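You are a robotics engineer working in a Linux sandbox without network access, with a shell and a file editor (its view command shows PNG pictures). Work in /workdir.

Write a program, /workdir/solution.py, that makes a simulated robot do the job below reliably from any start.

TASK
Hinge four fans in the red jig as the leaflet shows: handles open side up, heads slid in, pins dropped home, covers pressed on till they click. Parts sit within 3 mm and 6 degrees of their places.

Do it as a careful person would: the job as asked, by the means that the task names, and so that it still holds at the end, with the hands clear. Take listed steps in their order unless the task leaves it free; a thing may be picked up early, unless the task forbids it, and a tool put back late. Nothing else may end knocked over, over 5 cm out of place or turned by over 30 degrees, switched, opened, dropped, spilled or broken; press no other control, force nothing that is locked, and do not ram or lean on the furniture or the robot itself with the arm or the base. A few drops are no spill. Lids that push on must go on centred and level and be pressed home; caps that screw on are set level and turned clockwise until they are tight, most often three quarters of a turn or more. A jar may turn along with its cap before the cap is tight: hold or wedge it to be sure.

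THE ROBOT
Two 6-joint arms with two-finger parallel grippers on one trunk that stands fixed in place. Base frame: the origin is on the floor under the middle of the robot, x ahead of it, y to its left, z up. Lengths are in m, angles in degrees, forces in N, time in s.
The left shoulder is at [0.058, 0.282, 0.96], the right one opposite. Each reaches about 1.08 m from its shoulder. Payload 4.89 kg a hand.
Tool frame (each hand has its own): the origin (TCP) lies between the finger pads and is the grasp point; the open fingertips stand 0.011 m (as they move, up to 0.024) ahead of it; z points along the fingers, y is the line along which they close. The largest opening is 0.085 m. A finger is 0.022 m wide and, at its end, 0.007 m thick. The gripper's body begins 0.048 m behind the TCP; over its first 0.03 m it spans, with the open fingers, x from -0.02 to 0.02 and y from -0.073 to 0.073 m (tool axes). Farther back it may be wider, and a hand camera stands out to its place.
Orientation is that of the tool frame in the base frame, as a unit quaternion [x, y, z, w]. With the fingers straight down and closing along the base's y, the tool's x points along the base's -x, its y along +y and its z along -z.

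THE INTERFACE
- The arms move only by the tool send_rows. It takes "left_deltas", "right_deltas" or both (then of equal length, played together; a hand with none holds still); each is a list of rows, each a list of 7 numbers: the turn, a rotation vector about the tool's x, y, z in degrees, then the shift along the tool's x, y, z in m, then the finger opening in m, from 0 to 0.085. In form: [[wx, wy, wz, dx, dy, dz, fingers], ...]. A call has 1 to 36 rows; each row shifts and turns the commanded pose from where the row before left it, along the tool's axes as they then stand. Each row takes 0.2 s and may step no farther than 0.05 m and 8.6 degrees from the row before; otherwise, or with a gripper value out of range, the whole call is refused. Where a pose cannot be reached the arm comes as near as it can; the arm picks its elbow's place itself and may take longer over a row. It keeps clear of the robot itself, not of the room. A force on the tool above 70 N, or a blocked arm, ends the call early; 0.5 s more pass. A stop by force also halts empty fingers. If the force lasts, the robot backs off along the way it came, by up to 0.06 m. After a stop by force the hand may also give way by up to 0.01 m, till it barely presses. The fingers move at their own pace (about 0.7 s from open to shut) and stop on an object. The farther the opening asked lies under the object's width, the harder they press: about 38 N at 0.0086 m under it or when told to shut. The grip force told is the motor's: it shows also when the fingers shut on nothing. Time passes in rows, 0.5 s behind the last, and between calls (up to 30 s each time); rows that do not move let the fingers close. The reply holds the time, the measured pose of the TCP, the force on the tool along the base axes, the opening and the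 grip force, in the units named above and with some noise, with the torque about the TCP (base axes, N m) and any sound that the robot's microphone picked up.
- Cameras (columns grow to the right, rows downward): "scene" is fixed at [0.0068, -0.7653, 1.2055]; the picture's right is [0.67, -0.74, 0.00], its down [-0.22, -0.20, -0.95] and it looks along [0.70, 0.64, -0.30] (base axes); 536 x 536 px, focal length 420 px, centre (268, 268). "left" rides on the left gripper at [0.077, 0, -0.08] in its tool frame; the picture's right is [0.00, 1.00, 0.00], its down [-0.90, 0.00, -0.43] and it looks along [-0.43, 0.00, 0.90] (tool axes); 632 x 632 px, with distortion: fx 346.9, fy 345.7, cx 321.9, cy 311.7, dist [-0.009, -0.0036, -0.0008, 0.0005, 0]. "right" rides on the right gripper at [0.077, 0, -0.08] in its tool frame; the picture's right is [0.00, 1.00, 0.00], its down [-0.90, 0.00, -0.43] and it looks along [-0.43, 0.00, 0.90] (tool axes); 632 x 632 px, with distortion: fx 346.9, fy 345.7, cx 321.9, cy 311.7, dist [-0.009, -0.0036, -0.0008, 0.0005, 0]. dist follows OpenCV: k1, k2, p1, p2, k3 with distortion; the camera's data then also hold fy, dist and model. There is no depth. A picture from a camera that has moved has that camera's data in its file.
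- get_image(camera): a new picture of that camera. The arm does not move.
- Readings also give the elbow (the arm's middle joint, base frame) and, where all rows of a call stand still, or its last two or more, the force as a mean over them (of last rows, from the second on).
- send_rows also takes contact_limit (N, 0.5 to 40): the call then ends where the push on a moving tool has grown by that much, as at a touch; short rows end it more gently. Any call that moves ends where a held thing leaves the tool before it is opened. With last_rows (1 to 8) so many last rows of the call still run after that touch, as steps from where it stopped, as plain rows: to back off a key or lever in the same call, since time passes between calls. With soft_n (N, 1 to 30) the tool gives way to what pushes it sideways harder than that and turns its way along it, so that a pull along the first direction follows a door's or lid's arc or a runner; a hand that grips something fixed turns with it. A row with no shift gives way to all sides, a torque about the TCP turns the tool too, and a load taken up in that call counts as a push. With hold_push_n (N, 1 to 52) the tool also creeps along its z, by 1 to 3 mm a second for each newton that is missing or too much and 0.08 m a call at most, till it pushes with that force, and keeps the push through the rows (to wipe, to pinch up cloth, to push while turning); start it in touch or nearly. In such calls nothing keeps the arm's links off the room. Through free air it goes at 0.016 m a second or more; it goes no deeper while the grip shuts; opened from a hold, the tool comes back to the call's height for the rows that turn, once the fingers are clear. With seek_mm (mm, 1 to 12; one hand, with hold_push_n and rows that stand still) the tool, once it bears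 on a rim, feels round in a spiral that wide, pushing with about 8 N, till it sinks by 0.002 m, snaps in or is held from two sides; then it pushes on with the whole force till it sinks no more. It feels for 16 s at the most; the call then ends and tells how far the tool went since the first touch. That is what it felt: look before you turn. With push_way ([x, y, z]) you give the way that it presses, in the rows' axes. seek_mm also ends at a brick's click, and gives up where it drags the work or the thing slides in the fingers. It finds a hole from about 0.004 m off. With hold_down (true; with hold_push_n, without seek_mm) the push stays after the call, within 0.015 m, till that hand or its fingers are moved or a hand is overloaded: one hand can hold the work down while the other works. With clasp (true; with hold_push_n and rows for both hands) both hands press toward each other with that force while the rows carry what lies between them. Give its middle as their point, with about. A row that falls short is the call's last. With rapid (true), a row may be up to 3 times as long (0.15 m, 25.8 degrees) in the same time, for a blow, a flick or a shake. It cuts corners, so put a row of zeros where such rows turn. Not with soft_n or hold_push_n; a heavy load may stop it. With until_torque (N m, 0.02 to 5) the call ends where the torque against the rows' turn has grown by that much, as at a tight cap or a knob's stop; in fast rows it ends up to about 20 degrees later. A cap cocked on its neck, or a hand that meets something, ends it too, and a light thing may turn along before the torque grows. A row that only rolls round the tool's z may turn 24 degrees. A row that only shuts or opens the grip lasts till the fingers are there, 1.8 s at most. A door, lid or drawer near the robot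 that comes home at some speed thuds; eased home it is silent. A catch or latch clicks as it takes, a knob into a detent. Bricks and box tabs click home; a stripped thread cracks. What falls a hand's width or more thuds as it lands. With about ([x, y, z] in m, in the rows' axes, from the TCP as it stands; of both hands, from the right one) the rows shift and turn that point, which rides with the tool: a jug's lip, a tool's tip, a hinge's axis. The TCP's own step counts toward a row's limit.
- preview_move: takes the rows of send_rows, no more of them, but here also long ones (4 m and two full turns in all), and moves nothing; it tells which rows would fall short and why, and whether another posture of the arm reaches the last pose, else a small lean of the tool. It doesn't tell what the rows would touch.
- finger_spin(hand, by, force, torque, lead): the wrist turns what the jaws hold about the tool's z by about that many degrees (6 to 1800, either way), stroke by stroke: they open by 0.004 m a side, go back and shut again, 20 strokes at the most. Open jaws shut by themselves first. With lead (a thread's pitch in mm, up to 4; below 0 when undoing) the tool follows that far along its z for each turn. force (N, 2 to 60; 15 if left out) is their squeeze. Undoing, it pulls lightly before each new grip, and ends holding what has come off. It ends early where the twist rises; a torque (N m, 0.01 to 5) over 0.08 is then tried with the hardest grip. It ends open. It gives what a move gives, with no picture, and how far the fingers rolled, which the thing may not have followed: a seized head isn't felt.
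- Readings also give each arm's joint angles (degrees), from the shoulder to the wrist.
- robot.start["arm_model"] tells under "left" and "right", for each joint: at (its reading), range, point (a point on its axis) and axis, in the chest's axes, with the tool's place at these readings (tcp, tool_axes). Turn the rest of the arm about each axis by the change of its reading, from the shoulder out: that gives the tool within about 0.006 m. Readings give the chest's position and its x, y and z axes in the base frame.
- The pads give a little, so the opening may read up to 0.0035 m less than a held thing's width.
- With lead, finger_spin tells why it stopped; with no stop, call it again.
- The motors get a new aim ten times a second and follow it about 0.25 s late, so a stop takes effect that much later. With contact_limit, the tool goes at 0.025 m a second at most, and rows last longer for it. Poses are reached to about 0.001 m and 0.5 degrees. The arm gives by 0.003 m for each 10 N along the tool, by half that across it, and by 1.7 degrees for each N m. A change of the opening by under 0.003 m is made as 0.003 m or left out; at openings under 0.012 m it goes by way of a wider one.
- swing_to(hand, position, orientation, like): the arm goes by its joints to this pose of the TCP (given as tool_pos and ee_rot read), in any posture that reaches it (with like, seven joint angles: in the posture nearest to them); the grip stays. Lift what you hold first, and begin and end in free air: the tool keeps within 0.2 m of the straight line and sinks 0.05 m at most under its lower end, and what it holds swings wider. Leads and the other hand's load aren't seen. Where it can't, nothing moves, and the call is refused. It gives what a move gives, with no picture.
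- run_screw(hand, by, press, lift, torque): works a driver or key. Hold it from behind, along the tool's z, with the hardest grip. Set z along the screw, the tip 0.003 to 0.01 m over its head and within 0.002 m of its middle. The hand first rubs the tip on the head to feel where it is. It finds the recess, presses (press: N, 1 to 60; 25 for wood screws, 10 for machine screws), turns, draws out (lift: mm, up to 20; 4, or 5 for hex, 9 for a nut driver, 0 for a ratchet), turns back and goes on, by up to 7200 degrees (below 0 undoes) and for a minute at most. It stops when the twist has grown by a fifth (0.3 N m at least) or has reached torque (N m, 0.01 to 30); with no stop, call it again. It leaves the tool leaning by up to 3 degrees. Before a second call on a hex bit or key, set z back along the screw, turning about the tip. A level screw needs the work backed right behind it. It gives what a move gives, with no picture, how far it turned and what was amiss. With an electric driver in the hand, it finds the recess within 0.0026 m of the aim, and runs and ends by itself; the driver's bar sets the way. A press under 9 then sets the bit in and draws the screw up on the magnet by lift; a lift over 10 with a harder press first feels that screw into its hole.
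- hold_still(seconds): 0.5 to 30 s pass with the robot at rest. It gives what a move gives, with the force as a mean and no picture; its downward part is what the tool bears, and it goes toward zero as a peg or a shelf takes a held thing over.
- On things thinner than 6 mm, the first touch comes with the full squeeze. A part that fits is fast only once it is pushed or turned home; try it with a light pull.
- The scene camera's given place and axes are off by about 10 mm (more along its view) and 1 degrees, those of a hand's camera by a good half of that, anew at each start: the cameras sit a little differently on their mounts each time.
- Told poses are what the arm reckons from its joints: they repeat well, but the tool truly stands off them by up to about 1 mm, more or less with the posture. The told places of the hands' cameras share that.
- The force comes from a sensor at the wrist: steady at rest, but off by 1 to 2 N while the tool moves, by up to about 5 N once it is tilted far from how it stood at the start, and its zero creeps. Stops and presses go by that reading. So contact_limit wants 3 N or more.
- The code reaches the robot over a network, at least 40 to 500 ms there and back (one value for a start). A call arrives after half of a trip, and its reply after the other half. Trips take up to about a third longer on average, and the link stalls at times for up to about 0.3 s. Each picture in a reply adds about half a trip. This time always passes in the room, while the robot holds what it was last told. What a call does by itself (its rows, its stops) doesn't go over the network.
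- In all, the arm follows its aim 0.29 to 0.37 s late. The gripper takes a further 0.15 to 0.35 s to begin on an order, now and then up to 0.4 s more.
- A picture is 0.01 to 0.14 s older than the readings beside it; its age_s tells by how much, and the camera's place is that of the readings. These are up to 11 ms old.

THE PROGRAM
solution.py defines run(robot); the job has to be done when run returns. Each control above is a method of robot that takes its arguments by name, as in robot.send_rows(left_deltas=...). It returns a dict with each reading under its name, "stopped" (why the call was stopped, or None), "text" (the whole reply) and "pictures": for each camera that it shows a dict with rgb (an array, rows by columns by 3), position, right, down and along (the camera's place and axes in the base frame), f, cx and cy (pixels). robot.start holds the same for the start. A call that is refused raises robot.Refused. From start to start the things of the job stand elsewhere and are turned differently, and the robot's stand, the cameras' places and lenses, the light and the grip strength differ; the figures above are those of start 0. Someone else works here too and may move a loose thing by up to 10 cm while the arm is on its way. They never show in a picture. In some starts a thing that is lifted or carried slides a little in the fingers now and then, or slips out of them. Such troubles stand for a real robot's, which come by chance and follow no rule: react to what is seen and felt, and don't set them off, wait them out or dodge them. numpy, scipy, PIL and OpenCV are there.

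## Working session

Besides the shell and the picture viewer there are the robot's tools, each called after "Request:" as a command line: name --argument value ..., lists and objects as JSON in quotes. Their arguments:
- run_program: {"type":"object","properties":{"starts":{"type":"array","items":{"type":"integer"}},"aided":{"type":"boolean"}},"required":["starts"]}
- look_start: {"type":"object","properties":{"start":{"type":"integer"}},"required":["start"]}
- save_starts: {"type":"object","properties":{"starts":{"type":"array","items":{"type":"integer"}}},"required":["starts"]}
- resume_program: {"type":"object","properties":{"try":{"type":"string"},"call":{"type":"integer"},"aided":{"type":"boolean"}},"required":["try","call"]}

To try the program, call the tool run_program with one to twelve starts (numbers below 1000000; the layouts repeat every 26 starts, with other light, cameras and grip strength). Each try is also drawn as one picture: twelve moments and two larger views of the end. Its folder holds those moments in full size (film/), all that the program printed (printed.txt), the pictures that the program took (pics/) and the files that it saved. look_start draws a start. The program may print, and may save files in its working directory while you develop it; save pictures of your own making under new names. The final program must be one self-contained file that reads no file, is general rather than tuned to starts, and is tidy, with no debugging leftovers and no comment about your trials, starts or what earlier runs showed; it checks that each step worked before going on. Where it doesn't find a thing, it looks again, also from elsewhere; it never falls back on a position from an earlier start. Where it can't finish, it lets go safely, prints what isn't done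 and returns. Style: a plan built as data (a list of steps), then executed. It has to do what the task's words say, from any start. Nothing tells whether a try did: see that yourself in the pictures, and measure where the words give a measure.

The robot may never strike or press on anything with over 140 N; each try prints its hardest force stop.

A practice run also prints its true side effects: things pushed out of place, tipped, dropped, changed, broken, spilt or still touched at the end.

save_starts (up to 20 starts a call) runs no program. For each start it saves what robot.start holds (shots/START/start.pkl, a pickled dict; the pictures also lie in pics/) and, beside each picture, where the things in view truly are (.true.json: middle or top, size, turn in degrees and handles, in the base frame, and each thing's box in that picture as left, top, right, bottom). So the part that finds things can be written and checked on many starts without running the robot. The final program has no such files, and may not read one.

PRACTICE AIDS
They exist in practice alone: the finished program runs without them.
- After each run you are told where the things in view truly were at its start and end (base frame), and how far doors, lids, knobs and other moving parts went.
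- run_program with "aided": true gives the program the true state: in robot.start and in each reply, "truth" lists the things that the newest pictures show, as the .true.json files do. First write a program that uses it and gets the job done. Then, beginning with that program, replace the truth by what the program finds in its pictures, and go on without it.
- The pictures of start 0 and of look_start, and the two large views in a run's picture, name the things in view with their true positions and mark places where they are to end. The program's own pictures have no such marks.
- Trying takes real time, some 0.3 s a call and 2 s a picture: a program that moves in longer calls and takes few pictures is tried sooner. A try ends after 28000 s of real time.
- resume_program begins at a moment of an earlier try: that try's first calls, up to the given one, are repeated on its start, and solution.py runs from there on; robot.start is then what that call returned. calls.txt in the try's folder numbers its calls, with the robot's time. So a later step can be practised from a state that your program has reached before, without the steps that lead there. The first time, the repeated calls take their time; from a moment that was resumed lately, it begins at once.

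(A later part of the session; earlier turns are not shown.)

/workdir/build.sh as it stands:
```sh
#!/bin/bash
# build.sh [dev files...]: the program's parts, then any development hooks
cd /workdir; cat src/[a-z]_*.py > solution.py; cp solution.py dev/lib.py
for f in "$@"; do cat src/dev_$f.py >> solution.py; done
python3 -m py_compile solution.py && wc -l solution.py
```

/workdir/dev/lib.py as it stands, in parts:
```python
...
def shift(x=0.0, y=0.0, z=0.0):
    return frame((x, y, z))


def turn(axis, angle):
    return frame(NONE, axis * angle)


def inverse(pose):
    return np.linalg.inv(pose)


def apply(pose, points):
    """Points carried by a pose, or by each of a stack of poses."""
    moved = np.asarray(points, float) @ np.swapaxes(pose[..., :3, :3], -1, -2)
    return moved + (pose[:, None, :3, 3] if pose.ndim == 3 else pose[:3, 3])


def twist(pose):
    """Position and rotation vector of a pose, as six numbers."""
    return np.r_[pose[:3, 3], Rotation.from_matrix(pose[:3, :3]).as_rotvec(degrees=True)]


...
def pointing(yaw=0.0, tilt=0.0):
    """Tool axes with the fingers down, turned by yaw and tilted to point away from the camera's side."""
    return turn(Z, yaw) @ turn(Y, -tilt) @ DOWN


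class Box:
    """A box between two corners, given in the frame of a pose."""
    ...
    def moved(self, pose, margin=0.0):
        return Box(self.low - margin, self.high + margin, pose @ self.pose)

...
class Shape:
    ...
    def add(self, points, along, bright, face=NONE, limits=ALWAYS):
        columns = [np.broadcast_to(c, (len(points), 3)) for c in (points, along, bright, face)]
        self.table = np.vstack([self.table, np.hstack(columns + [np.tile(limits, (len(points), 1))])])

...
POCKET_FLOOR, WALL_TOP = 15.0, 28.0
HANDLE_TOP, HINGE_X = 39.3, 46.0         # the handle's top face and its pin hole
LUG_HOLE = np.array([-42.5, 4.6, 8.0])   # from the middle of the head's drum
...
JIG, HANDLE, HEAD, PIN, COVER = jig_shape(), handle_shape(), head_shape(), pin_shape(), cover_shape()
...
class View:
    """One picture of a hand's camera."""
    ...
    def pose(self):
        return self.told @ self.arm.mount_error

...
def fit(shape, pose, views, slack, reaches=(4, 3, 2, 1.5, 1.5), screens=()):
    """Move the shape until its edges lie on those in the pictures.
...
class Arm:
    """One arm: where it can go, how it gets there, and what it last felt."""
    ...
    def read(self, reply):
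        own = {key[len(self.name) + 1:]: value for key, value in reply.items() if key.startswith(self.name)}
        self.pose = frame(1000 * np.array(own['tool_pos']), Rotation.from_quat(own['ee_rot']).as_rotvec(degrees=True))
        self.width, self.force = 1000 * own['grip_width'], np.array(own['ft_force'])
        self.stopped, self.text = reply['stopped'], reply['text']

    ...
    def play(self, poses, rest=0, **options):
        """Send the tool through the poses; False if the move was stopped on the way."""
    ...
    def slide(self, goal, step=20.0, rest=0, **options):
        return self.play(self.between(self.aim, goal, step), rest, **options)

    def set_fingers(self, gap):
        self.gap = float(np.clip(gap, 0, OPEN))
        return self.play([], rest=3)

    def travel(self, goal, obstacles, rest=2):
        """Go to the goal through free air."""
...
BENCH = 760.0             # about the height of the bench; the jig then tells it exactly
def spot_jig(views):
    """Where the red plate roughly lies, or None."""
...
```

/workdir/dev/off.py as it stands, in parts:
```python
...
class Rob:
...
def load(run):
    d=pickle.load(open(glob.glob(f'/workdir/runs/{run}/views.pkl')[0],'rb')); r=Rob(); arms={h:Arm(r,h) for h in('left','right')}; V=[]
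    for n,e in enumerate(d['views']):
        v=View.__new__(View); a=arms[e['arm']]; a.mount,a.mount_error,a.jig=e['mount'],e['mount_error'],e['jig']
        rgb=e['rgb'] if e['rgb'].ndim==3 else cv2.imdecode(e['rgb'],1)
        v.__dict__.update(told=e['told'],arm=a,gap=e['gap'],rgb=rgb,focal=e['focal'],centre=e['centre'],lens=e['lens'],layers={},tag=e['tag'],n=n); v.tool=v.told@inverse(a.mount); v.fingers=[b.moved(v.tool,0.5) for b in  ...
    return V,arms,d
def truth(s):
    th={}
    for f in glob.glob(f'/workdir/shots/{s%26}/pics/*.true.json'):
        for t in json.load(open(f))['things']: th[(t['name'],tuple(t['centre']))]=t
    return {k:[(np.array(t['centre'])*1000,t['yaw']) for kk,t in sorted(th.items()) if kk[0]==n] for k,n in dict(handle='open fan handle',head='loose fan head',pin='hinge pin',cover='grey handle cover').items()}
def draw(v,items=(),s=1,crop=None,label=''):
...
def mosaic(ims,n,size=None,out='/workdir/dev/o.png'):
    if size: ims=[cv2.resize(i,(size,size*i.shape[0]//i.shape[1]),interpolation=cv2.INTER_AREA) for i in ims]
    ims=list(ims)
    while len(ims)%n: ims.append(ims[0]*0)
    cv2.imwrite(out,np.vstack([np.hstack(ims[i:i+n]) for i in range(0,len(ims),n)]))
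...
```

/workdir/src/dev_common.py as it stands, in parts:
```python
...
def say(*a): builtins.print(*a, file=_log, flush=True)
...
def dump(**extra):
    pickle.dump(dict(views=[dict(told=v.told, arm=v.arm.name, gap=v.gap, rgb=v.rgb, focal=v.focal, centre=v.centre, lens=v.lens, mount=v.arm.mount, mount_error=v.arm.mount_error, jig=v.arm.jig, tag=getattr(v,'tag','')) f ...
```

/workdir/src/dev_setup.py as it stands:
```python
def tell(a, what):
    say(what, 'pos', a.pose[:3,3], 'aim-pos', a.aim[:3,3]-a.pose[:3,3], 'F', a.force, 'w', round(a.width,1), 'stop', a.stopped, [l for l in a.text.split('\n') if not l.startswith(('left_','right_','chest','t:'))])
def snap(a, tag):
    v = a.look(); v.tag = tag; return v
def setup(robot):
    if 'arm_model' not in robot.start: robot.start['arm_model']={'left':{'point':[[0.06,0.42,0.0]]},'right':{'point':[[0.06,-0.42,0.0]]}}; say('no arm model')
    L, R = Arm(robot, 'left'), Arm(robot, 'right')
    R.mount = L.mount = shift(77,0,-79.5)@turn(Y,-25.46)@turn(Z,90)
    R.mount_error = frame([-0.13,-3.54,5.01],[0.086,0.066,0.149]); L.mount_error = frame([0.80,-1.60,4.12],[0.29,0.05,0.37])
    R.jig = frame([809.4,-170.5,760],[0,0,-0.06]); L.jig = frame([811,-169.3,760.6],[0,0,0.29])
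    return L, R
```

View /workdir/dev/o.png

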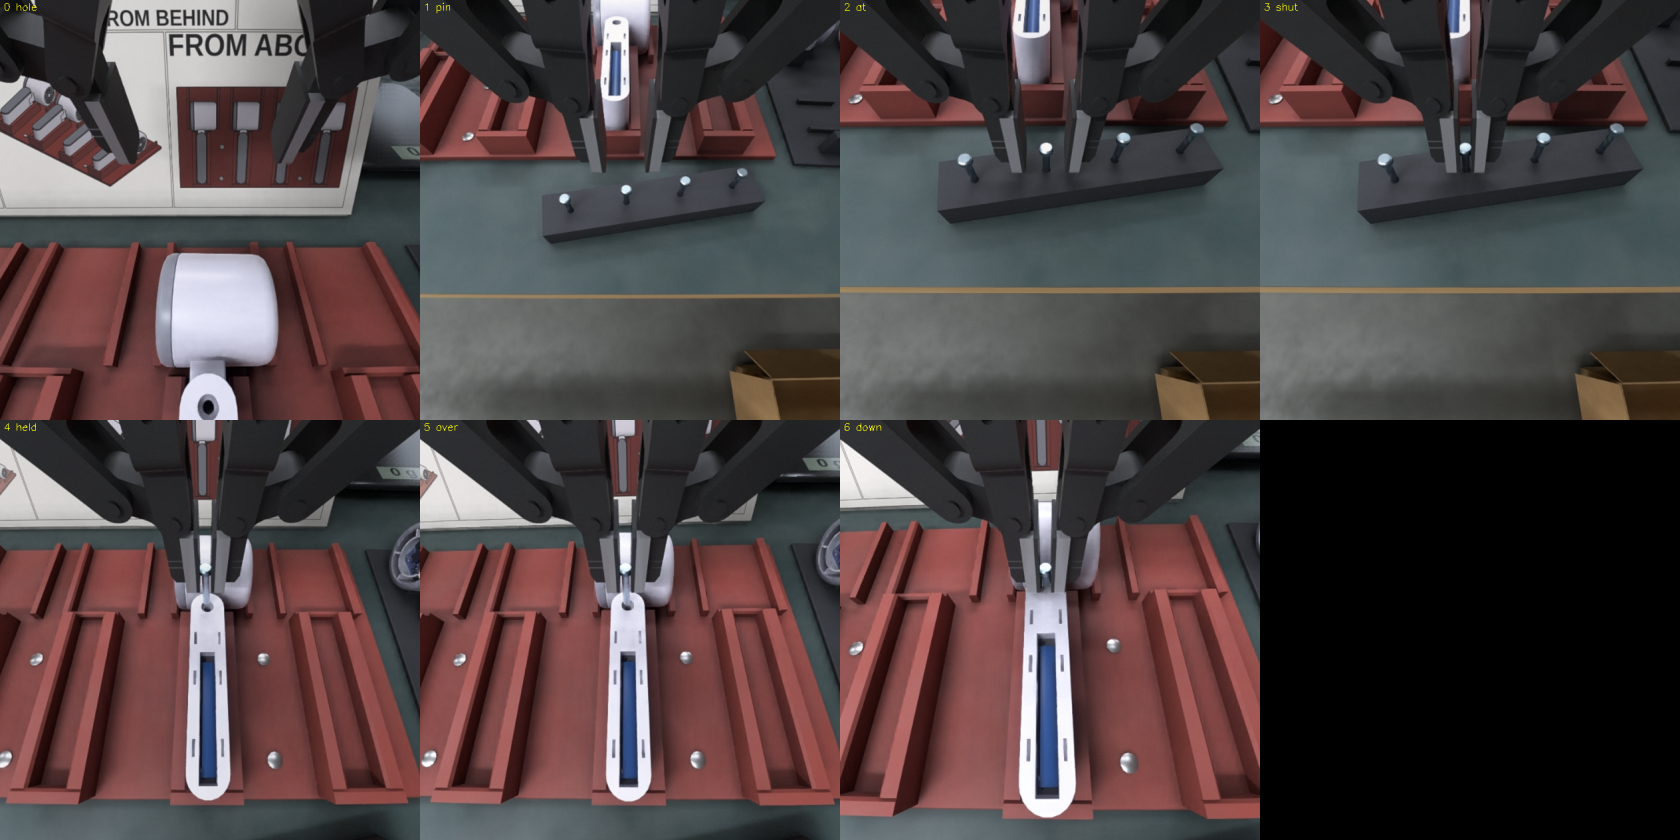

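```bash
cd /workdir; cat > src/dev_cover.py <<'E'
def run(robot):
    try: run2(robot)
    finally: dump()
def run2(robot):
    L, R = setup(robot); a = R; J = a.jig
    obs = [Box((400,-2000,0),(2000,2000,BENCH+45)), Box((0,-176,0),(3,244,300),J@shift(176,0,4)@turn(Y,30))]
    H = J@shift(-0.5,-45.4,POCKET_FLOOR-.1); joint = shift(HINGE_X-LUG_HOLE[0],-LUG_HOLE[1],19.3)
    def above(H, tag, tilt=15, h=110, back=0):
        T = pointing(0,tilt); T = shift(*(apply(H,(HINGE_X-back,0,HANDLE_TOP+h)) - (T@a.mount@a.mount_error)[:3,3]))@T
        a.slide(T, rest=2); v = snap(a,tag)
        fh = fit(HANDLE,H,[v],np.array([1,1,.5,.3,.3,.5])); f = fit(HEAD,fh.pose@joint,[v],np.array([2,2,1,1,2,2]),screens=[b.moved(H,.3) for b in HANDLE.solids])
        say(tag, 'handle', twist(inverse(J)@fh.pose), fh.score, 'head', twist(inverse(fh.pose@joint)@f.pose), f.score); return fh.pose
    a.set_fingers(16); tell(a,'open'); snap(a,'dropped'); a.slide(shift(z=25)@a.aim, rest=2); snap(a,'up')
    H = above(H, 'hole', 5, 110, 20)
    P = shift(739,76,777)@turn(Z,2); G = shift(0,0,20.5)@pointing(0,0)
    a.gap = 34; a.travel(shift(z=40)@P@G, obs); v = snap(a,'cover'); f = fit(COVER,P,[v],np.array([3,3,.3,.3,.3,3])); say('cover', twist(f.pose), f.score); P = f.pose
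    a.slide(P@G, rest=2); tell(a,'at'); snap(a,'at'); a.set_fingers(12); tell(a,'shut'); snap(a,'shut'); a.slide(shift(z=8)@P@G, step=2, rest=2); tell(a,'lift'); a.slide(shift(z=70)@P@G)
    goal = H@shift(0,0,HANDLE_TOP+3)
    a.slide(shift(z=35)@goal@G); a.slide(shift(z=12)@goal@G, rest=2); tell(a,'hover')
    v = snap(a,'held'); f = fit(COVER,v.tool@inverse(G),[v],np.array([2,.5,1,3,4,1])); say('held', twist(G@inverse(v.tool)@f.pose), f.score)
    G = inverse(f.pose)@v.tool
    a.slide(shift(z=6)@goal@G, rest=2); tell(a,'over'); snap(a,'over'); say('left', twist(inverse(goal)@a.pose@inverse(G)))
    a.slide(shift(z=-2)@goal@G, step=2, contact_limit=4); tell(a,'down'); say('left', twist(inverse(goal)@a.pose@inverse(G))); snap(a,'down')
    a.play([], rest=3); tell(a,'rest')
E
./build.sh common setup cover
```

```text
767 solution.py
```

Request:
resume_program --try "012_start0" --call 49

```text
start 0: the program ran to its end; ended at 109 s after 22 calls; force stops 0; side effects: hinge cover1 is still touched; picture: runs/013_start0/film.png
truly, at the start (base frame, m): open fan handle middle [0.908, 0.061, 0.779], turned 168.0 degrees; loose fan head middle [0.781, -0.412, 0.792], turned -2.0 degrees; hinge pin middle [0.685, -0.184, 0.78], turned -80.0 degrees; open fan handle middle [0.914, 0.118, 0.779], turned 0.0 degrees; loose fan head middle [0.906, -0.418, 0.792], turned -2.0 degrees; hinge pin middle [0.691, -0.224, 0.78], turned -80.0 degrees; open fan handle middle [1.023, 0.201, 0.779], turned 62.0 degrees; loose fan head middle [0.778, -0.502, 0.792], turned -2.0 degrees; hinge pin middle [0.698, -0.263, 0.78], turned -80.0 degrees; open fan handle middle [0.918, 0.305, 0.779], turned 175.0 degrees; loose fan head middle [0.902, -0.508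, 0.792], turned -2.0 degrees; hinge pin middle [0.705, -0.303, 0.78], turned -80.0 degrees; grey handle cover middle [0.739, 0.076, 0.774], turned 2.0 degrees; grey handle cover middle [0.738, 0.127, 0.774], turned 2.0 degrees; grey handle cover middle [0.736, 0.178, 0.774], turned 2.0 degrees; grey handle cover middle [0.735, 0.229, 0.774], turned 1.0 degrees
truly, at the end (base frame, m): open fan handle middle [0.908, 0.061, 0.779], turned 168.0 degrees; loose fan head middle [0.886, -0.22, 0.794], turned 0.0 degrees; hinge pin middle [0.685, -0.184, 0.78], turned -80.0 degrees; open fan handle middle [0.808, -0.215, 0.794], turned 0.0 degrees; loose fan head middle [0.906, -0.418, 0.792], turned -2.0 degrees; open fan handle middle [1.023, 0.201, 0.779], turned 62.0 degrees; loose fan head middle [0.778, -0.502, 0.792], turned -2.0 degrees; hinge pin middle [0.698, -0.263, 0.78], turned -80.0 degrees; open fan handle middle [0.918, 0.305, 0.779], turned 175.0 degrees; loose fan head middle [0.902, -0.508, 0.792], turned -2.0 degrees; hinge pin middle [0.705, -0.303, 0.78], turned -80.0 degrees; grey handle cover middle [0.809, -0.215, 0.816], turned 1.0 degrees; grey handle cover middle [0.738, 0.127, 0.774], turned 2.0 degrees; grey handle cover middle [0.736, 0.178, 0.774], turned 2.0 degrees; grey handle cover middle [0.735, 0.229, 0.774], turned 1.0 degrees; pin block middle [0.695, -0.244, 0.769], turned -80.0 degrees
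truly, parts that move: spray bottle trigger turns from 0 (shut) to 20 (open) degrees: -0 at the start, -0 to -0 on the way, -0 at the end
```

```bash
cd /workdir; sed -i 's/"right joints allow[^"]*"//' runs/013_start0/out.txt; cut -c1-330 runs/013_start0/out.txt; cat runs/013_start0/calls.txt | tail -3; cd dev; python3 - <<'E'
from off import *
V,arms,d=load('013_start0')
mosaic([draw(v) for v in V],5,size=380)
E
```

```text
open pos [ 855.  -216.4  840.3] aim-pos [ 0.   0.1 -0.1] F [-0.1 -0.2 -0.1] w 16.0 stop None []
hole handle [ -0.32 -45.02  14.96  -0.02  -0.01   0.3 ] 1.0 head [ 0.48 -0.58 -0.23 -0.07 -0.03 -0.97] 0.94
cover [740.13  75.85 777.02   0.    -0.02   1.46] 1.0
at pos [739.   75.2 797. ] aim-pos [1.12 0.65 0.52] F [ 0.1 -0.1 -0.4] w 34.0 stop None []
shut pos [738.9  75.3 797. ] aim-pos [1.22 0.55 0.52] F [ 0.2 -0.1 -0.3] w 20.4 stop None []
lift pos [739.1  75.4 805.3] aim-pos [1.02 0.45 0.22] F [ 0.  -0.3 -0.3] w 20.4 stop None []
hover pos [ 809.2 -215.8  849.1] aim-pos [-0.19  0.31  0.66] F [ 0.2 -0.2  0. ] w 20.4 stop None []
held [ 0.52  0.07  0.11 -0.12  0.47 -0.09] 0.43902439024390244
over pos [ 807.7 -215.7  843. ] aim-pos [0.63 0.09 0.64] F [-0.3 -0.2 -0.8] w 20.4 stop None []
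left [-0.69  0.33  5.21 -0.18  0.08  0.12]
down pos [ 807.8 -215.7  838.5] aim-pos [0. 0. 0.] F [0.4 0.1 1. ] w 20.4 stop stopped in row 5 (right hand): the force on the tool changed by as much as was asked; the commanded pose now lies on the row's line, as far along as the tool got [, "stopped in row 5 (right hand): the force on the tool changed by as much as was asked;
left [-0.58 -0.16  0.86 -0.21  0.14  0.13]
rest pos [ 807.8 -215.7  838.5] aim-pos [0. 0. 0.] F [0.  0.2 0.4] w 20.4 stop None []
69 106.6 s send_rows
70 106.9 s get_image
71 108.4 s send_rows
```

View /workdir/dev/o.png

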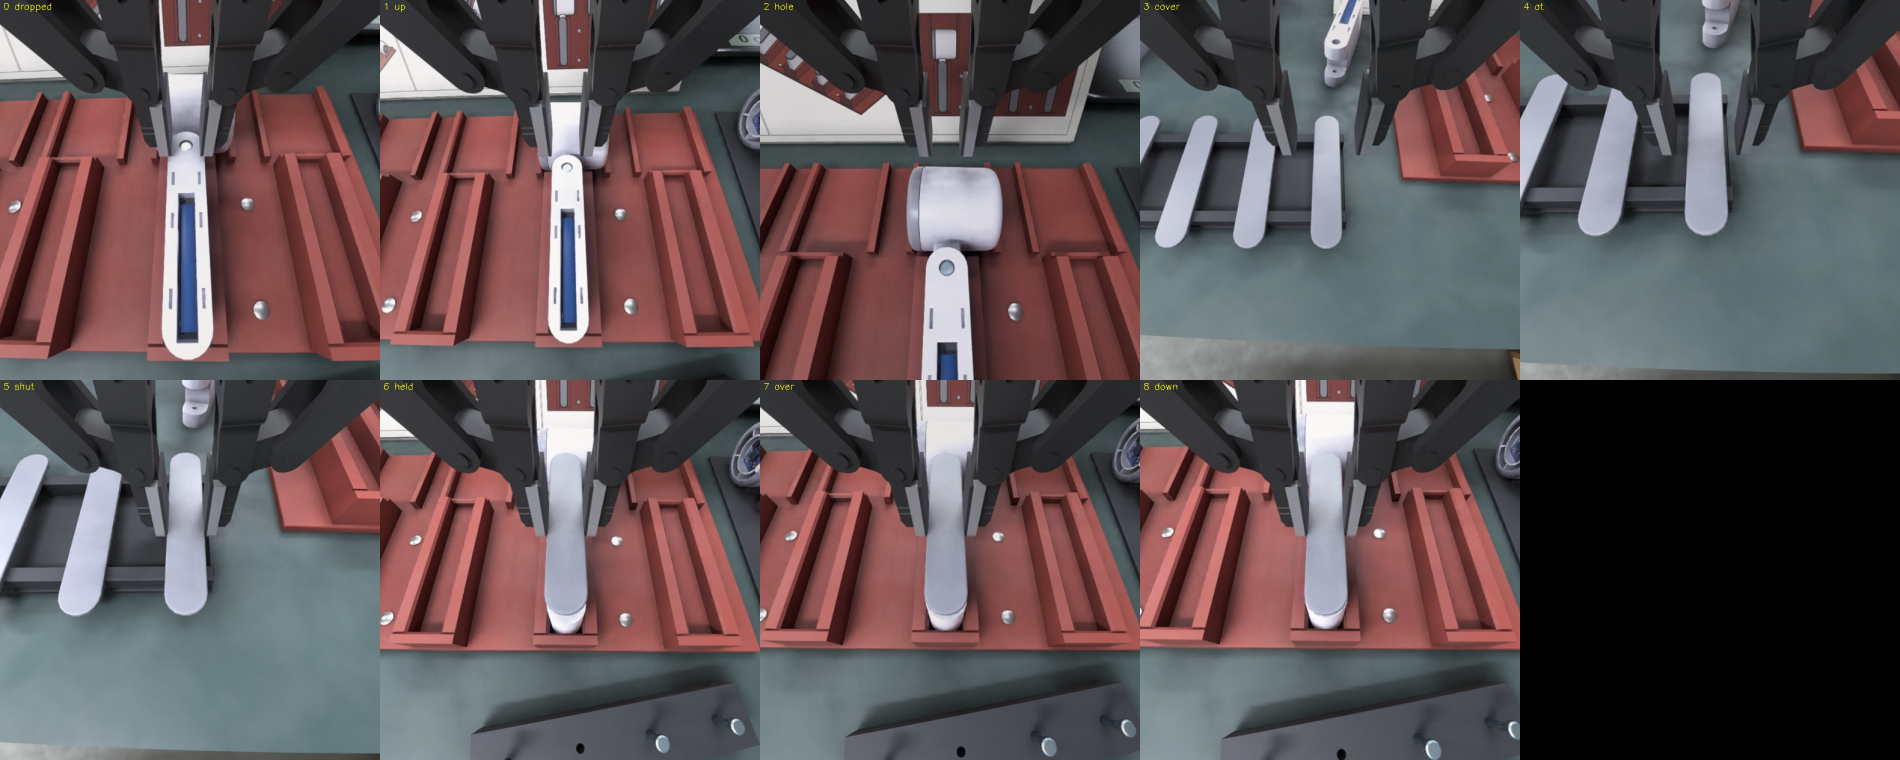

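```bash
cd /workdir; cat > src/dev_press.py <<'E'
def run(robot):
    try: run2(robot)
    finally: dump()
def run2(robot):
    L, R = setup(robot); a = R; J = a.jig
    H = J@shift(-0.4,-45.1,POCKET_FLOOR-.1); goal = H@shift(0,0,HANDLE_TOP+3)
    def see(tag):
        a.gap = 60; a.slide(goal@shift(0,0,50)@pointing(0,20), rest=3); v = snap(a,tag)
        f = fit(COVER,goal,[v],np.array([2,2,2,1,1,2])); say(tag, twist(inverse(goal)@f.pose), f.score)
    a.set_fingers(32); tell(a,'open'); a.slide(shift(z=15)@a.aim); see('set')
    a.gap = 0; a.slide(goal@shift(0,0,24.2+5)@pointing(), rest=4); tell(a,'over')
    a.slide(goal@shift(0,0,24.2-2)@pointing(), step=2, contact_limit=3); tell(a,'touch'); say(twist(inverse(goal)@a.pose)[:3])
    for n in (5,10,15,20,25,30,40,50):
        a.play([], rest=5, hold_push_n=n); tell(a,f'push {n}'); say(twist(inverse(goal)@a.pose)[:3], repr(a.text[-300:]))
    a.slide(shift(z=15)@a.pose); see('pressed')
    say(robot.hold_still(seconds=0.5).keys())
E
./build.sh common setup press
```

```text
759 solution.py
```

Request:
resume_program --try "013_start0" --call 71

```text
start 0: the program ran to its end; ended at 137 s after 18 calls; force stops 0; side effects: none; picture: runs/014_start0/film.png
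truly, at the start (base frame, m): open fan handle middle [0.908, 0.061, 0.779], turned 168.0 degrees; loose fan head middle [0.781, -0.412, 0.792], turned -2.0 degrees; hinge pin middle [0.685, -0.184, 0.78], turned -80.0 degrees; open fan handle middle [0.914, 0.118, 0.779], turned 0.0 degrees; loose fan head middle [0.906, -0.418, 0.792], turned -2.0 degrees; hinge pin middle [0.691, -0.224, 0.78], turned -80.0 degrees; open fan handle middle [1.023, 0.201, 0.779], turned 62.0 degrees; loose fan head middle [0.778, -0.502, 0.792], turned -2.0 degrees; hinge pin middle [0.698, -0.263, 0.78], turned -80.0 degrees; open fan handle middle [0.918, 0.305, 0.779], turned 175.0 degrees; loose fan head middle [0.902, -0.508, 0.792], turned -2.0 degrees; hinge pin middle [0.705, -0.303, 0.78], turned -80.0 degrees; grey handle cover middle [0.739, 0.076, 0.774], turned 2.0 degrees; grey handle cover middle [0.738, 0.127, 0.774], turned 2.0 degrees; grey handle cover middle [0.736, 0.178, 0.774], turned 2.0 degrees; grey handle cover middle [0.735, 0.229, 0.774], turned 1.0 degrees
truly, at the end (base frame, m): open fan handle middle [0.908, 0.061, 0.779], turned 168.0 degrees; loose fan head middle [0.886, -0.22, 0.794], turned 0.0 degrees; open fan handle middle [0.809, -0.215, 0.794], turned 0.0 degrees; loose fan head middle [0.906, -0.418, 0.792], turned -2.0 degrees; open fan handle middle [1.023, 0.201, 0.779], turned 62.0 degrees; loose fan head middle [0.778, -0.502, 0.792], turned -2.0 degrees; open fan handle middle [0.918, 0.305, 0.779], turned 175.0 degrees; loose fan head middle [0.902, -0.508, 0.792], turned -2.0 degrees; grey handle cover middle [0.809, -0.215, 0.814], turned 0.0 degrees; grey handle cover middle [0.738, 0.127, 0.774], turned 2.0 degrees;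 grey handle cover middle [0.736, 0.178, 0.774], turned 2.0 degrees; grey handle cover middle [0.735, 0.229, 0.774], turned 1.0 degrees; pin block middle [0.695, -0.244, 0.769], turned -80.0 degrees; head rest middle [0.843, -0.46, 0.772], turned -92.0 degrees; hinge leaflet middle [1.084, -0.135, 0.893], turned -90.0 degrees; spray bottle trigger middle [0.82, 0.486, 0.985], turned to -0.0 degrees (shut 0.0, open 20.0)
truly, parts that move: spray bottle trigger turns from 0 (shut) to 20 (open) degrees: -0 at the start, -0 to -0 on the way, -0 at the end
```

```bash
cd /workdir; sed -i 's/"right joints allow[^"]*"//' runs/014_start0/out.txt; cut -c1-420 runs/014_start0/out.txt; cat runs/014_start0/calls.txt | tail -3; cd dev; python3 - <<'E'
from off import *
V,arms,d=load('014_start0')
mosaic([draw(v,s=3,crop=((809,-215,810),260)) for v in V],2)
E
```

```text
open pos [ 807.7 -215.8  838.4] aim-pos [ 0.   0.  -0.1] F [ 0.2 -0.2 -0.3] w 32.4 stop None []
set [1.03 0.26 0.43 0.1  0.19 0.61] 0.76
over pos [ 809.1 -215.4  846.2] aim-pos [-0.15 -0.2   0.2 ] F [-0.1  0.1  0.1] w 0.0 stop None []
touch pos [ 809.3 -215.2  842.7] aim-pos [0. 0. 0.] F [ 0.1 -0.1  0.5] w 0.0 stop stopped in row 4 (right hand): the force on the tool changed by as much as was asked; the commanded pose now lies on the row's line, as far along as the tool got [, "stopped in row 4 (right hand): the force on the tool changed by as much as was asked; the commanded pose now lies on the row's line, as far along as the tool got"]
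[ 0.35  0.4  25.5 ]
push 5 pos [ 809.5 -215.2  842.4] aim-pos [-0.2  0.   0.3] F [-0.9 -0.5  5.8] w 0.0 stop None []
[ 0.55  0.4  25.2 ] "0\nright_grip_force: 28.4\nright_joint angles: [5.3, 46.8, 0.0, 68.5, 115.5, 89.8, 5.4]\nright_elbow: [0.368, -0.3841, 1.251]\nright joints allow a turn about the tool's z of: [170.0, -180.0]\nchest position: [-0.0001, 0.0001, 0.9601]\nchest axes: [[1.0, 0.0, 0.0002], [0.0, 1.0, 0.0], [-0.0002, 0.0, 1.0]]"
push 10 pos [ 809.6 -215.2  842.2] aim-pos [-0.3  0.   0.5] F [-2.6 -0.3  9.8] w 0.0 stop None []
[ 0.65  0.4  25.  ] "_grip_force: 28.1\nright_joint angles: [5.3, 46.8, 0.0, 68.4, 115.5, 89.8, 5.4]\nright_elbow: [0.368, -0.3841, 1.251]\nright joints allow a turn about the tool's z of: [170.0, -180.0]\nchest position: [-0.0002, 0.0002, 0.9601]\nchest axes: [[1.0, 0.0, 0.0003], [0.0, 1.0, -0.0001], [-0.0003, 0.0001, 1.0]]"
push 15 pos [ 809.9 -215.1  842.2] aim-pos [-0.6 -0.1  0.5] F [-3.6 -0.4 14.8] w 0.0 stop None []
[ 0.95  0.5  25.  ] "_grip_force: 28.0\nright_joint angles: [5.3, 46.8, 0.0, 68.5, 115.6, 89.8, 5.4]\nright_elbow: [0.368, -0.3841, 1.251]\nright joints allow a turn about the tool's z of: [170.0, -180.0]\nchest position: [-0.0003, 0.0002, 0.9601]\nchest axes: [[1.0, 0.0, 0.0005], [0.0, 1.0, -0.0001], [-0.0005, 0.0001, 1.0]]"
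push 20 pos [ 809.7 -215.   841.2] aim-pos [-0.4 -0.2  1.5] F [-4.7 -0.7 18.9] w 0.0 stop None [, 'heard: snap']
[ 0.75  0.6  24.  ] "27.9\nright_joint angles: [5.3, 46.9, 0.0, 68.5, 115.8, 89.8, 5.4]\nright_elbow: [0.368, -0.3841, 1.2501]\nright joints allow a turn about the tool's z of: [170.0, -180.0]\nchest position: [-0.0004, 0.0002, 0.9601]\nchest axes: [[1.0, 0.0, 0.0006], [0.0, 1.0, -0.0001], [-0.0006, 0.0001, 1.0]]\nheard: snap"
push 25 pos [ 809.9 -214.9  841.1] aim-pos [-0.6 -0.3  1.6] F [-6.6 -1.1 24.5] w 0.0 stop None []
[ 0.95  0.7  23.9 ] "_grip_force: 27.9\nright_joint angles: [5.3, 47.0, 0.0, 68.4, 115.8, 89.9, 5.4]\nright_elbow: [0.369, -0.384, 1.2499]\nright joints allow a turn about the tool's z of: [170.0, -180.0]\nchest position: [-0.0009, 0.0001, 0.9599]\nchest axes: [[1.0, 0.0, 0.0008], [0.0, 1.0, -0.0001], [-0.0008, 0.0001, 1.0]]"
push 30 pos [ 809.8 -214.8  841.1] aim-pos [-0.5 -0.4  1.6] F [-8.5 -1.6 30.6] w 0.0 stop None []
[ 0.85  0.8  23.9 ] "ht_grip_force: 27.9\nright_joint angles: [5.3, 47.0, 0.0, 68.5, 115.8, 89.9, 5.4]\nright_elbow: [0.369, -0.384, 1.2499]\nright joints allow a turn about the tool's z of: [170.0, -180.0]\nchest position: [-0.0011, 0.0002, 0.9599]\nchest axes: [[1.0, 0.0, 0.001], [0.0, 1.0, -0.0002], [-0.001, 0.0002, 1.0]]"
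push 40 pos [ 809.8 -214.7  841. ] aim-pos [-0.5 -0.5  1.7] F [-10.8  -1.9  40.4] w 0.0 stop None []
[ 0.85  0.9  23.8 ] "_grip_force: 28.2\nright_joint angles: [5.3, 47.0, 0.0, 68.5, 115.9, 89.9, 5.5]\nright_elbow: [0.369, -0.384, 1.2499]\nright joints allow a turn about the tool's z of: [170.0, -180.0]\nchest position: [-0.0014, 0.0002, 0.9599]\nchest axes: [[1.0, 0.0, 0.0013], [0.0, 1.0, -0.0002], [-0.0013, 0.0002, 1.0]]"
push 50 pos [ 809.8 -214.7  840.9] aim-pos [-0.5 -0.5  1.8] F [-11.1  -1.   49.2] w 0.0 stop None []
[ 0.85  0.9  23.7 ] "ht_grip_force: 28.4\nright_joint angles: [5.3, 47.0, 0.0, 68.6, 116.2, 89.8, 5.4]\nright_elbow: [0.369, -0.384, 1.2499]\nright joints allow a turn about the tool's z of: [170.0, -180.0]\nchest position: [-0.0014, 0.0002, 0.96]\nchest axes: [[1.0, 0.0, 0.0016], [0.0, 1.0, -0.0003], [-0.0016, 0.0003, 1.0]]"
pressed [-0.24  0.69 -0.13  0.03 -0.44  0.02] 0.6274509803921569
dict_keys(['stopped', 'text', 't', 'left_tool_pos', 'left_ee_rot', 'left_ft_force', 'left_mean force', 'left_ft_torque', 'left_grip_width', 'left_grip_force', 'left_joint angles', 'left_elbow', 'right_tool_pos', 'right_ee_rot', 'right_ft_force', 'right_mean force', 'right_ft_torque', 'right_grip_width', 'right_grip_force', 'right_joint angles', 'right_elbow', 'chest position', 'chest axes', 'pictures'])
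87 135.5 s send_rows
88 135.8 s get_image
89 137.2 s hold_still
```

View /workdir/dev/o.png

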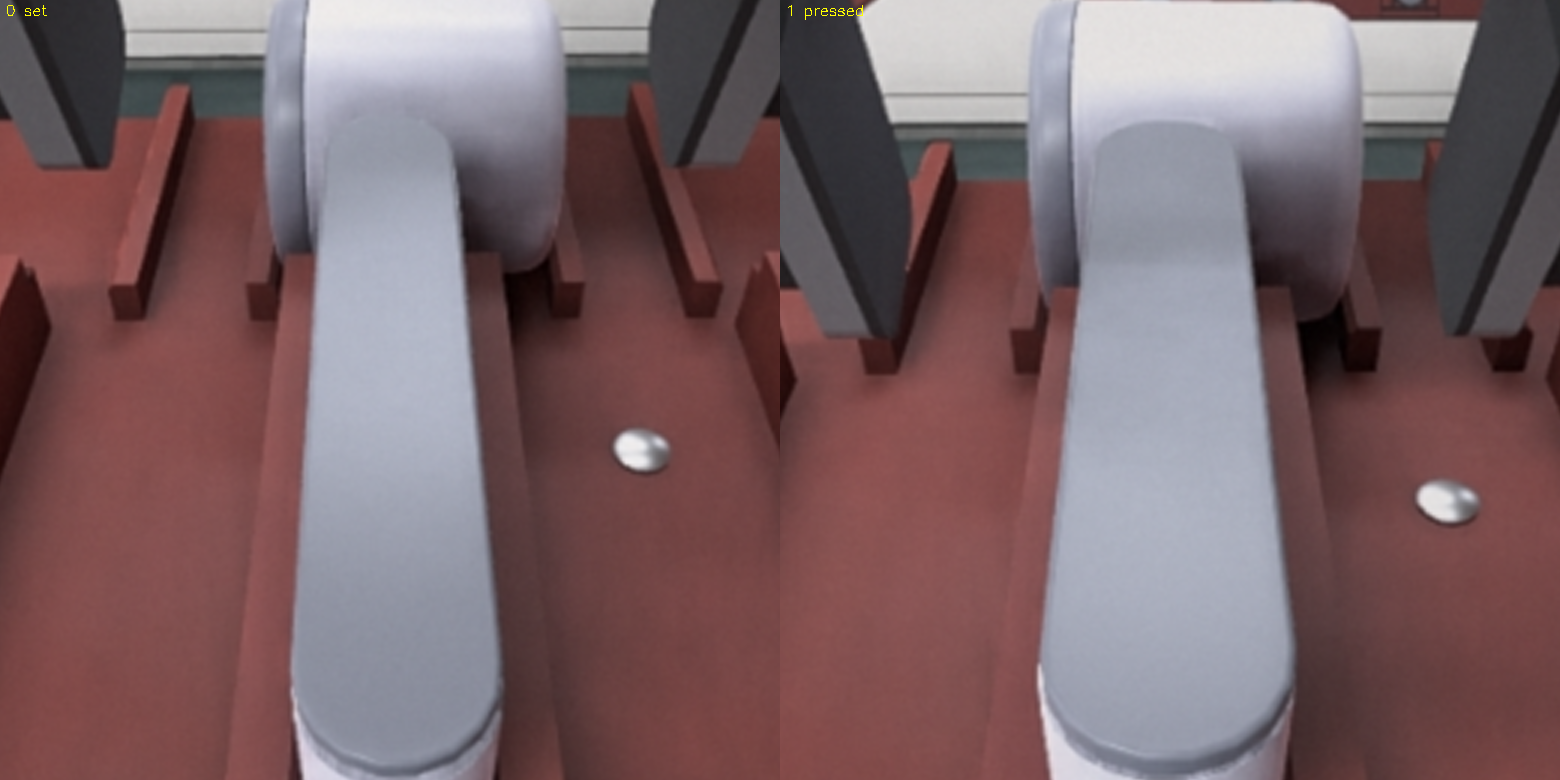

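```bash
cd /workdir; df -h . | tail -1; du -sh runs; ls dev; cd dev; python3 - <<'E'
from off import *
import json,glob
names=set()
for s in range(26):
    for f in glob.glob(f'/workdir/shots/{s}/pics/*.true.json'):
        for t in json.load(open(f))['things']: names.add(t['name'])
print(names)
ims=[]
for s in range(26):
    th={}
    for f in glob.glob(f'/workdir/shots/{s}/pics/*.true.json'):
        for t in json.load(open(f))['things']: th[(t['name'],tuple(t['centre']))]=t
    lf=[t for t in th.values() if t['name']=='hinge leaflet'][0]['centre']
    J=np.array([lf[0]*1000-275,lf[1]*1000-35])
    im=np.full((300,340,3),40,np.uint8)
    def px(p): return (int(200-p[1]*.25),int(170-p[0]*.33*.75))
    def rect(c,sz,yaw,col):
        P=apply(turn(Z,yaw),[(a*sz[0]/2,b*sz[1]/2,0) for a,b in((1,1),(1,-1),(-1,-1),(-1,1))])[:,:2]+c
        cv2.polylines(im,[np.array([px(p) for p in P])],True,col,1,cv2.LINE_AA)
    rect(np.array([39,0]),(209,369),0,(0,0,255))
    for t in th.values():
        c=np.array(t['centre'][:2])*1000-J; col={'open fan handle':(255,255,255),'grey handle cover':(0,255,255)}.get(t['name'],(0,160,0))
        rect(c,np.array(t['size'])*1000,t['yaw'],col)
        if t['name']=='open fan handle': cv2.circle(im,px(c+46*np.array([np.cos(np.radians(t['yaw'])),np.sin(np.radians(t['yaw']))])),2,(0,0,255),-1)
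    for b,col in(((60,420),(255,120,0)),((60,-420),(255,0,255))): cv2.circle(im,px(np.array(b)-J),230,col,1)
    cv2.putText(im,f'{s} {J}',(5,15),0,.45,(255,255,255)); ims.append(im[30:260] if 0 else im[:250])
mosaic(ims,6)
E
```

```text
/dev/vda        252G  2.7G   79G   4% /
1.1G	runs
ba.py
ba2.py
base.py
cams.py
crop.py
edge.py
fitjig.py
fitparts.py
kin.py
lib.py
m_left0.png
m_left1.png
m_right0.png
m_right1.png
m_scene0.png
m_scene1.png
mos.py
mosaic.py
o.png
o2.png
o_c.png
o_h.png
off.py
ortho.py
t.py
tab.py
{'loose fan head', 'hinge pin', 'grey handle cover', 'open fan handle'}Traceback (most recent call last):
  File "<stdin>", line 13, in <module>
IndexError: list index out of range
```

View /workdir/dev/o.png

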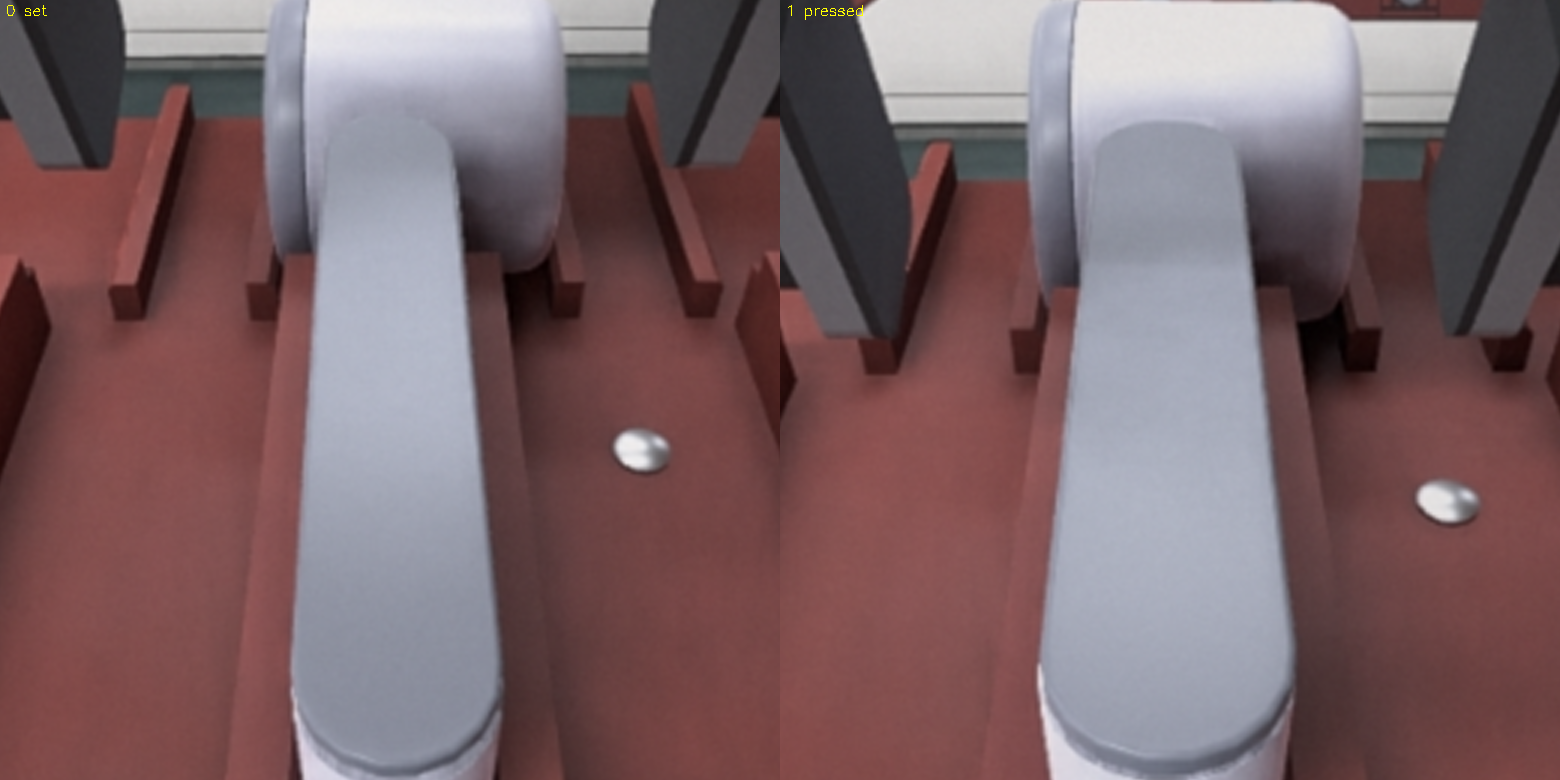

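```bash
cd /workdir/dev; cat > layouts.py <<'E'
from off import *
out={}
for s in range(26):
    r=Rob(s); V=[]
    for h in ('left','right'):
        a=Arm(r,h); V.append(View(r.start['pictures'][h],a))
    p=r.start['pictures']['scene']; v=View(p,a); v.fingers=[]; 
    J=spot_jig(V[1:]+[v]); c=J[:2,3]
    out[s]=(min((709,759,809),key=lambda x:abs(x-c[0])),min((-120,-170,-220,-270),key=lambda x:abs(x-c[1])))
    if max(abs(c-out[s]))>18: print(s,c,out[s])
print(out); pickle.dump(out,open('jigs.pkl','wb'))
ims=[]
for s in range(26):
    J=np.array(out[s]); T=truth(s)
    im=np.full((200,310,3),40,np.uint8)
    def px(p): return (int(190-p[1]*.3),int(125-p[0]*.3))
    def rect(c,sz,yaw,col):
        P=apply(turn(Z,yaw),[(a*sz[0]/2,b*sz[1]/2,0) for a,b in((1,1),(1,-1),(-1,-1),(-1,1))])[:,:2]+c
        cv2.polylines(im,[np.array([px(p) for p in P])],True,col,1,cv2.LINE_AA)
    rect(np.array([39,0]),(209,369),0,(0,0,255)); rect(np.array([273,34]),(194,420),0,(100,100,100))
    for k,sz,col in(('handle',(113,21),(255,255,255)),('cover',(113,21),(0,255,255)),('head',(78,55),(0,200,0)),('pin',(7,7),(0,200,0))):
        for c,yaw in T[k]:
            c=c[:2]-J; rect(c,sz,yaw,col)
            if k=='handle': cv2.circle(im,px(c+46*np.array([np.cos(np.radians(yaw)),np.sin(np.radians(yaw))])),2,(0,0,255),-1)
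    for b,col in(((60,420),(255,120,0)),((60,-420),(255,0,255))): cv2.circle(im,px(np.array(b)-J),276,col,1)
    cv2.putText(im,f'{s} {J}',(5,15),0,.45,(255,255,255)); ims.append(im)
mosaic(ims,5)
E
python3 layouts.py
```

```text
Traceback (most recent call last):
  File "/workdir/dev/layouts.py", line 8, in <module>
    J=spot_jig(V[1:]+[v]); c=J[:2,3]
                             ~^^^^^^
TypeError: 'NoneType' object is not subscriptable
```

View /workdir/dev/o.png

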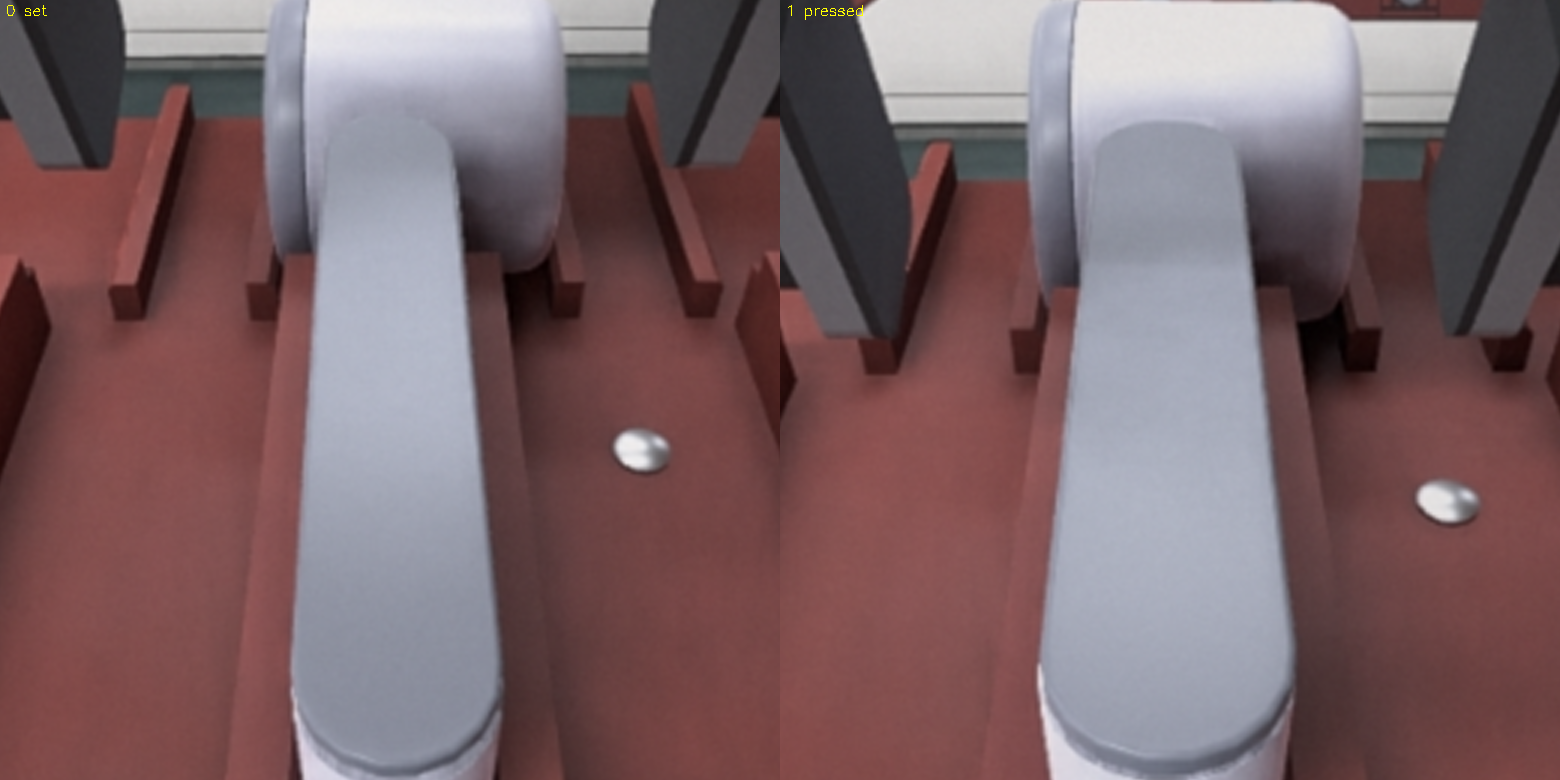

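```bash
cd /workdir/dev; python3 - <<'E'
s=open('layouts.py').read()
a=s.index("    r=Rob(s)"); b=s.index("    out[s]=")
s=s[:a]+"    T=truth(s); c=np.mean([np.mean([p[0][:2] for p in T[k]],0)-o for k,o in (('head',(25,-290)),('pin',(-120,-40)),('cover',(-75,325)))],0); print(s,[np.mean([p[0][:2] for p in T[k]],0).round() for k in ('head','pin','cover')],c.round(),[len(T[k]) for k in T])\n"+s[b:]
open('layouts.py','w').write(s.replace("    if max(abs(c-out[s]))>18: print(s,c,out[s])\n",""))
E
python3 layouts.py
```

```text
0 [array([ 842., -460.]), array([ 695., -244.]), array([737., 152.])] [ 814. -182.] [4, 4, 4, 4]
1 [array([ 890., -479.]), array([ 678., -237.]), array([732., 146.])] [ 823. -188.] [4, 4, 4, 4]
2 [array([ 863., -529.]), array([ 708., -247.]), array([739., 132.])] [ 827. -213.] [4, 4, 4, 4]
3 [array([ 822., -596.]), array([ 680., -343.]), array([738.,  26.])] [ 804. -302.] [4, 4, 4, 4]
4 [array([ 830., -418.]), array([ 686., -216.]), array([726., 201.])] [ 804. -143.] [4, 4, 4, 4]
5 [array([ 793., -478.]), array([ 668., -182.]), array([751., 180.])] [ 794. -159.] [4, 4, 4, 4]
6 [array([ 855., -568.]), array([ 648., -255.]), array([679.,  32.])] [ 784. -262.] [4, 4, 4, 4]
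7 [array([ 813., -478.]), array([ 649., -204.]), array([688., 186.])] [ 773. -163.] [4, 4, 4, 4]
8 [array([ 775., -443.]), array([ 644., -154.]), array([668., 186.])] [ 752. -135.] [4, 4, 4, 4]
9 [array([ 809., -566.]), array([ 691., -286.]), array([716.,  52.])] [ 795. -265.] [4, 4, 4, 4]
10 [array([ 878., -476.]), array([ 691., -198.]), array([728., 136.])] [ 823. -178.] [4, 4, 4, 4]
11 [array([ 788., -421.]), array([ 704., -128.]), array([733., 178.])] [ 798. -122.] [4, 4, 4, 4]
12 [array([ 676., -466.]), array([ 579., -199.]), array([635., 136.])] [ 687. -175.] [4, 4, 4, 4]
13 [array([ 890., -438.]), array([ 686., -129.]), array([742., 178.])] [ 829. -128.] [4, 4, 4, 4]
14 [array([ 863., -424.]), array([ 684., -128.]), array([754., 196.])] [ 823. -117.] [4, 4, 4, 4]
15 [array([ 832., -597.]), array([ 654., -341.]), array([686.,  39.])] [ 781. -298.] [4, 4, 4, 4]
16 [array([ 694., -528.]), array([ 576., -247.]), array([622.,  96.])] [ 687. -225.] [4, 4, 4, 4]
17 [array([ 834., -422.]), array([647., -71.]), array([698., 187.])] [ 783. -100.] [4, 4, 4, 4]
18 [array([ 678., -546.]), array([ 584., -241.]), array([618.,  88.])] [ 683. -232.] [4, 4, 4, 4]
19 [array([ 868., -417.]), array([ 676., -101.]), array([713., 206.])] [ 809. -102.] [4, 4, 4, 4]
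20 [array([ 772., -513.]), array([ 696., -183.]), array([754., 109.])] [ 797. -194.] [4, 4, 4, 4]
21 [array([ 791., -542.]), array([ 640., -304.]), array([682., 109.])] [ 761. -244.] [4, 4, 4, 4]
22 [array([ 838., -441.]), array([685., -63.]), array([735., 186.])] [ 810. -104.] [4, 4, 4, 4]
23 [array([ 756., -541.]), array([ 643., -131.]), array([671., 116.])] [ 747. -184.] [4, 4, 4, 4]
24 [array([ 838., -530.]), array([ 653., -240.]), array([672.,  92.])] [ 778. -224.] [4, 4, 4, 4]
25 [array([ 763., -416.]), array([ 646., -135.]), array([696., 210.])] [ 758. -112.] [4, 4, 4, 4]
{0: (809, -170), 1: (809, -170), 2: (809, -220), 3: (809, -270), 4: (809, -120), 5: (809, -170), 6: (759, -270), 7: (759, -170), 8: (759, -120), 9: (809, -270), 10: (809, -170), 11: (809, -120), 12: (709, -170), 13: (809, -120), 14: (809, -120), 15: (759, -270), 16: (709, -220), 17: (759, -120), 18: (709, -220), 19: (809, -120), 20: (809, -170), 21: (759, -220), 22: (809, -120), 23: (759, -170), 24: (759, -220), 25: (759, -120)}
```

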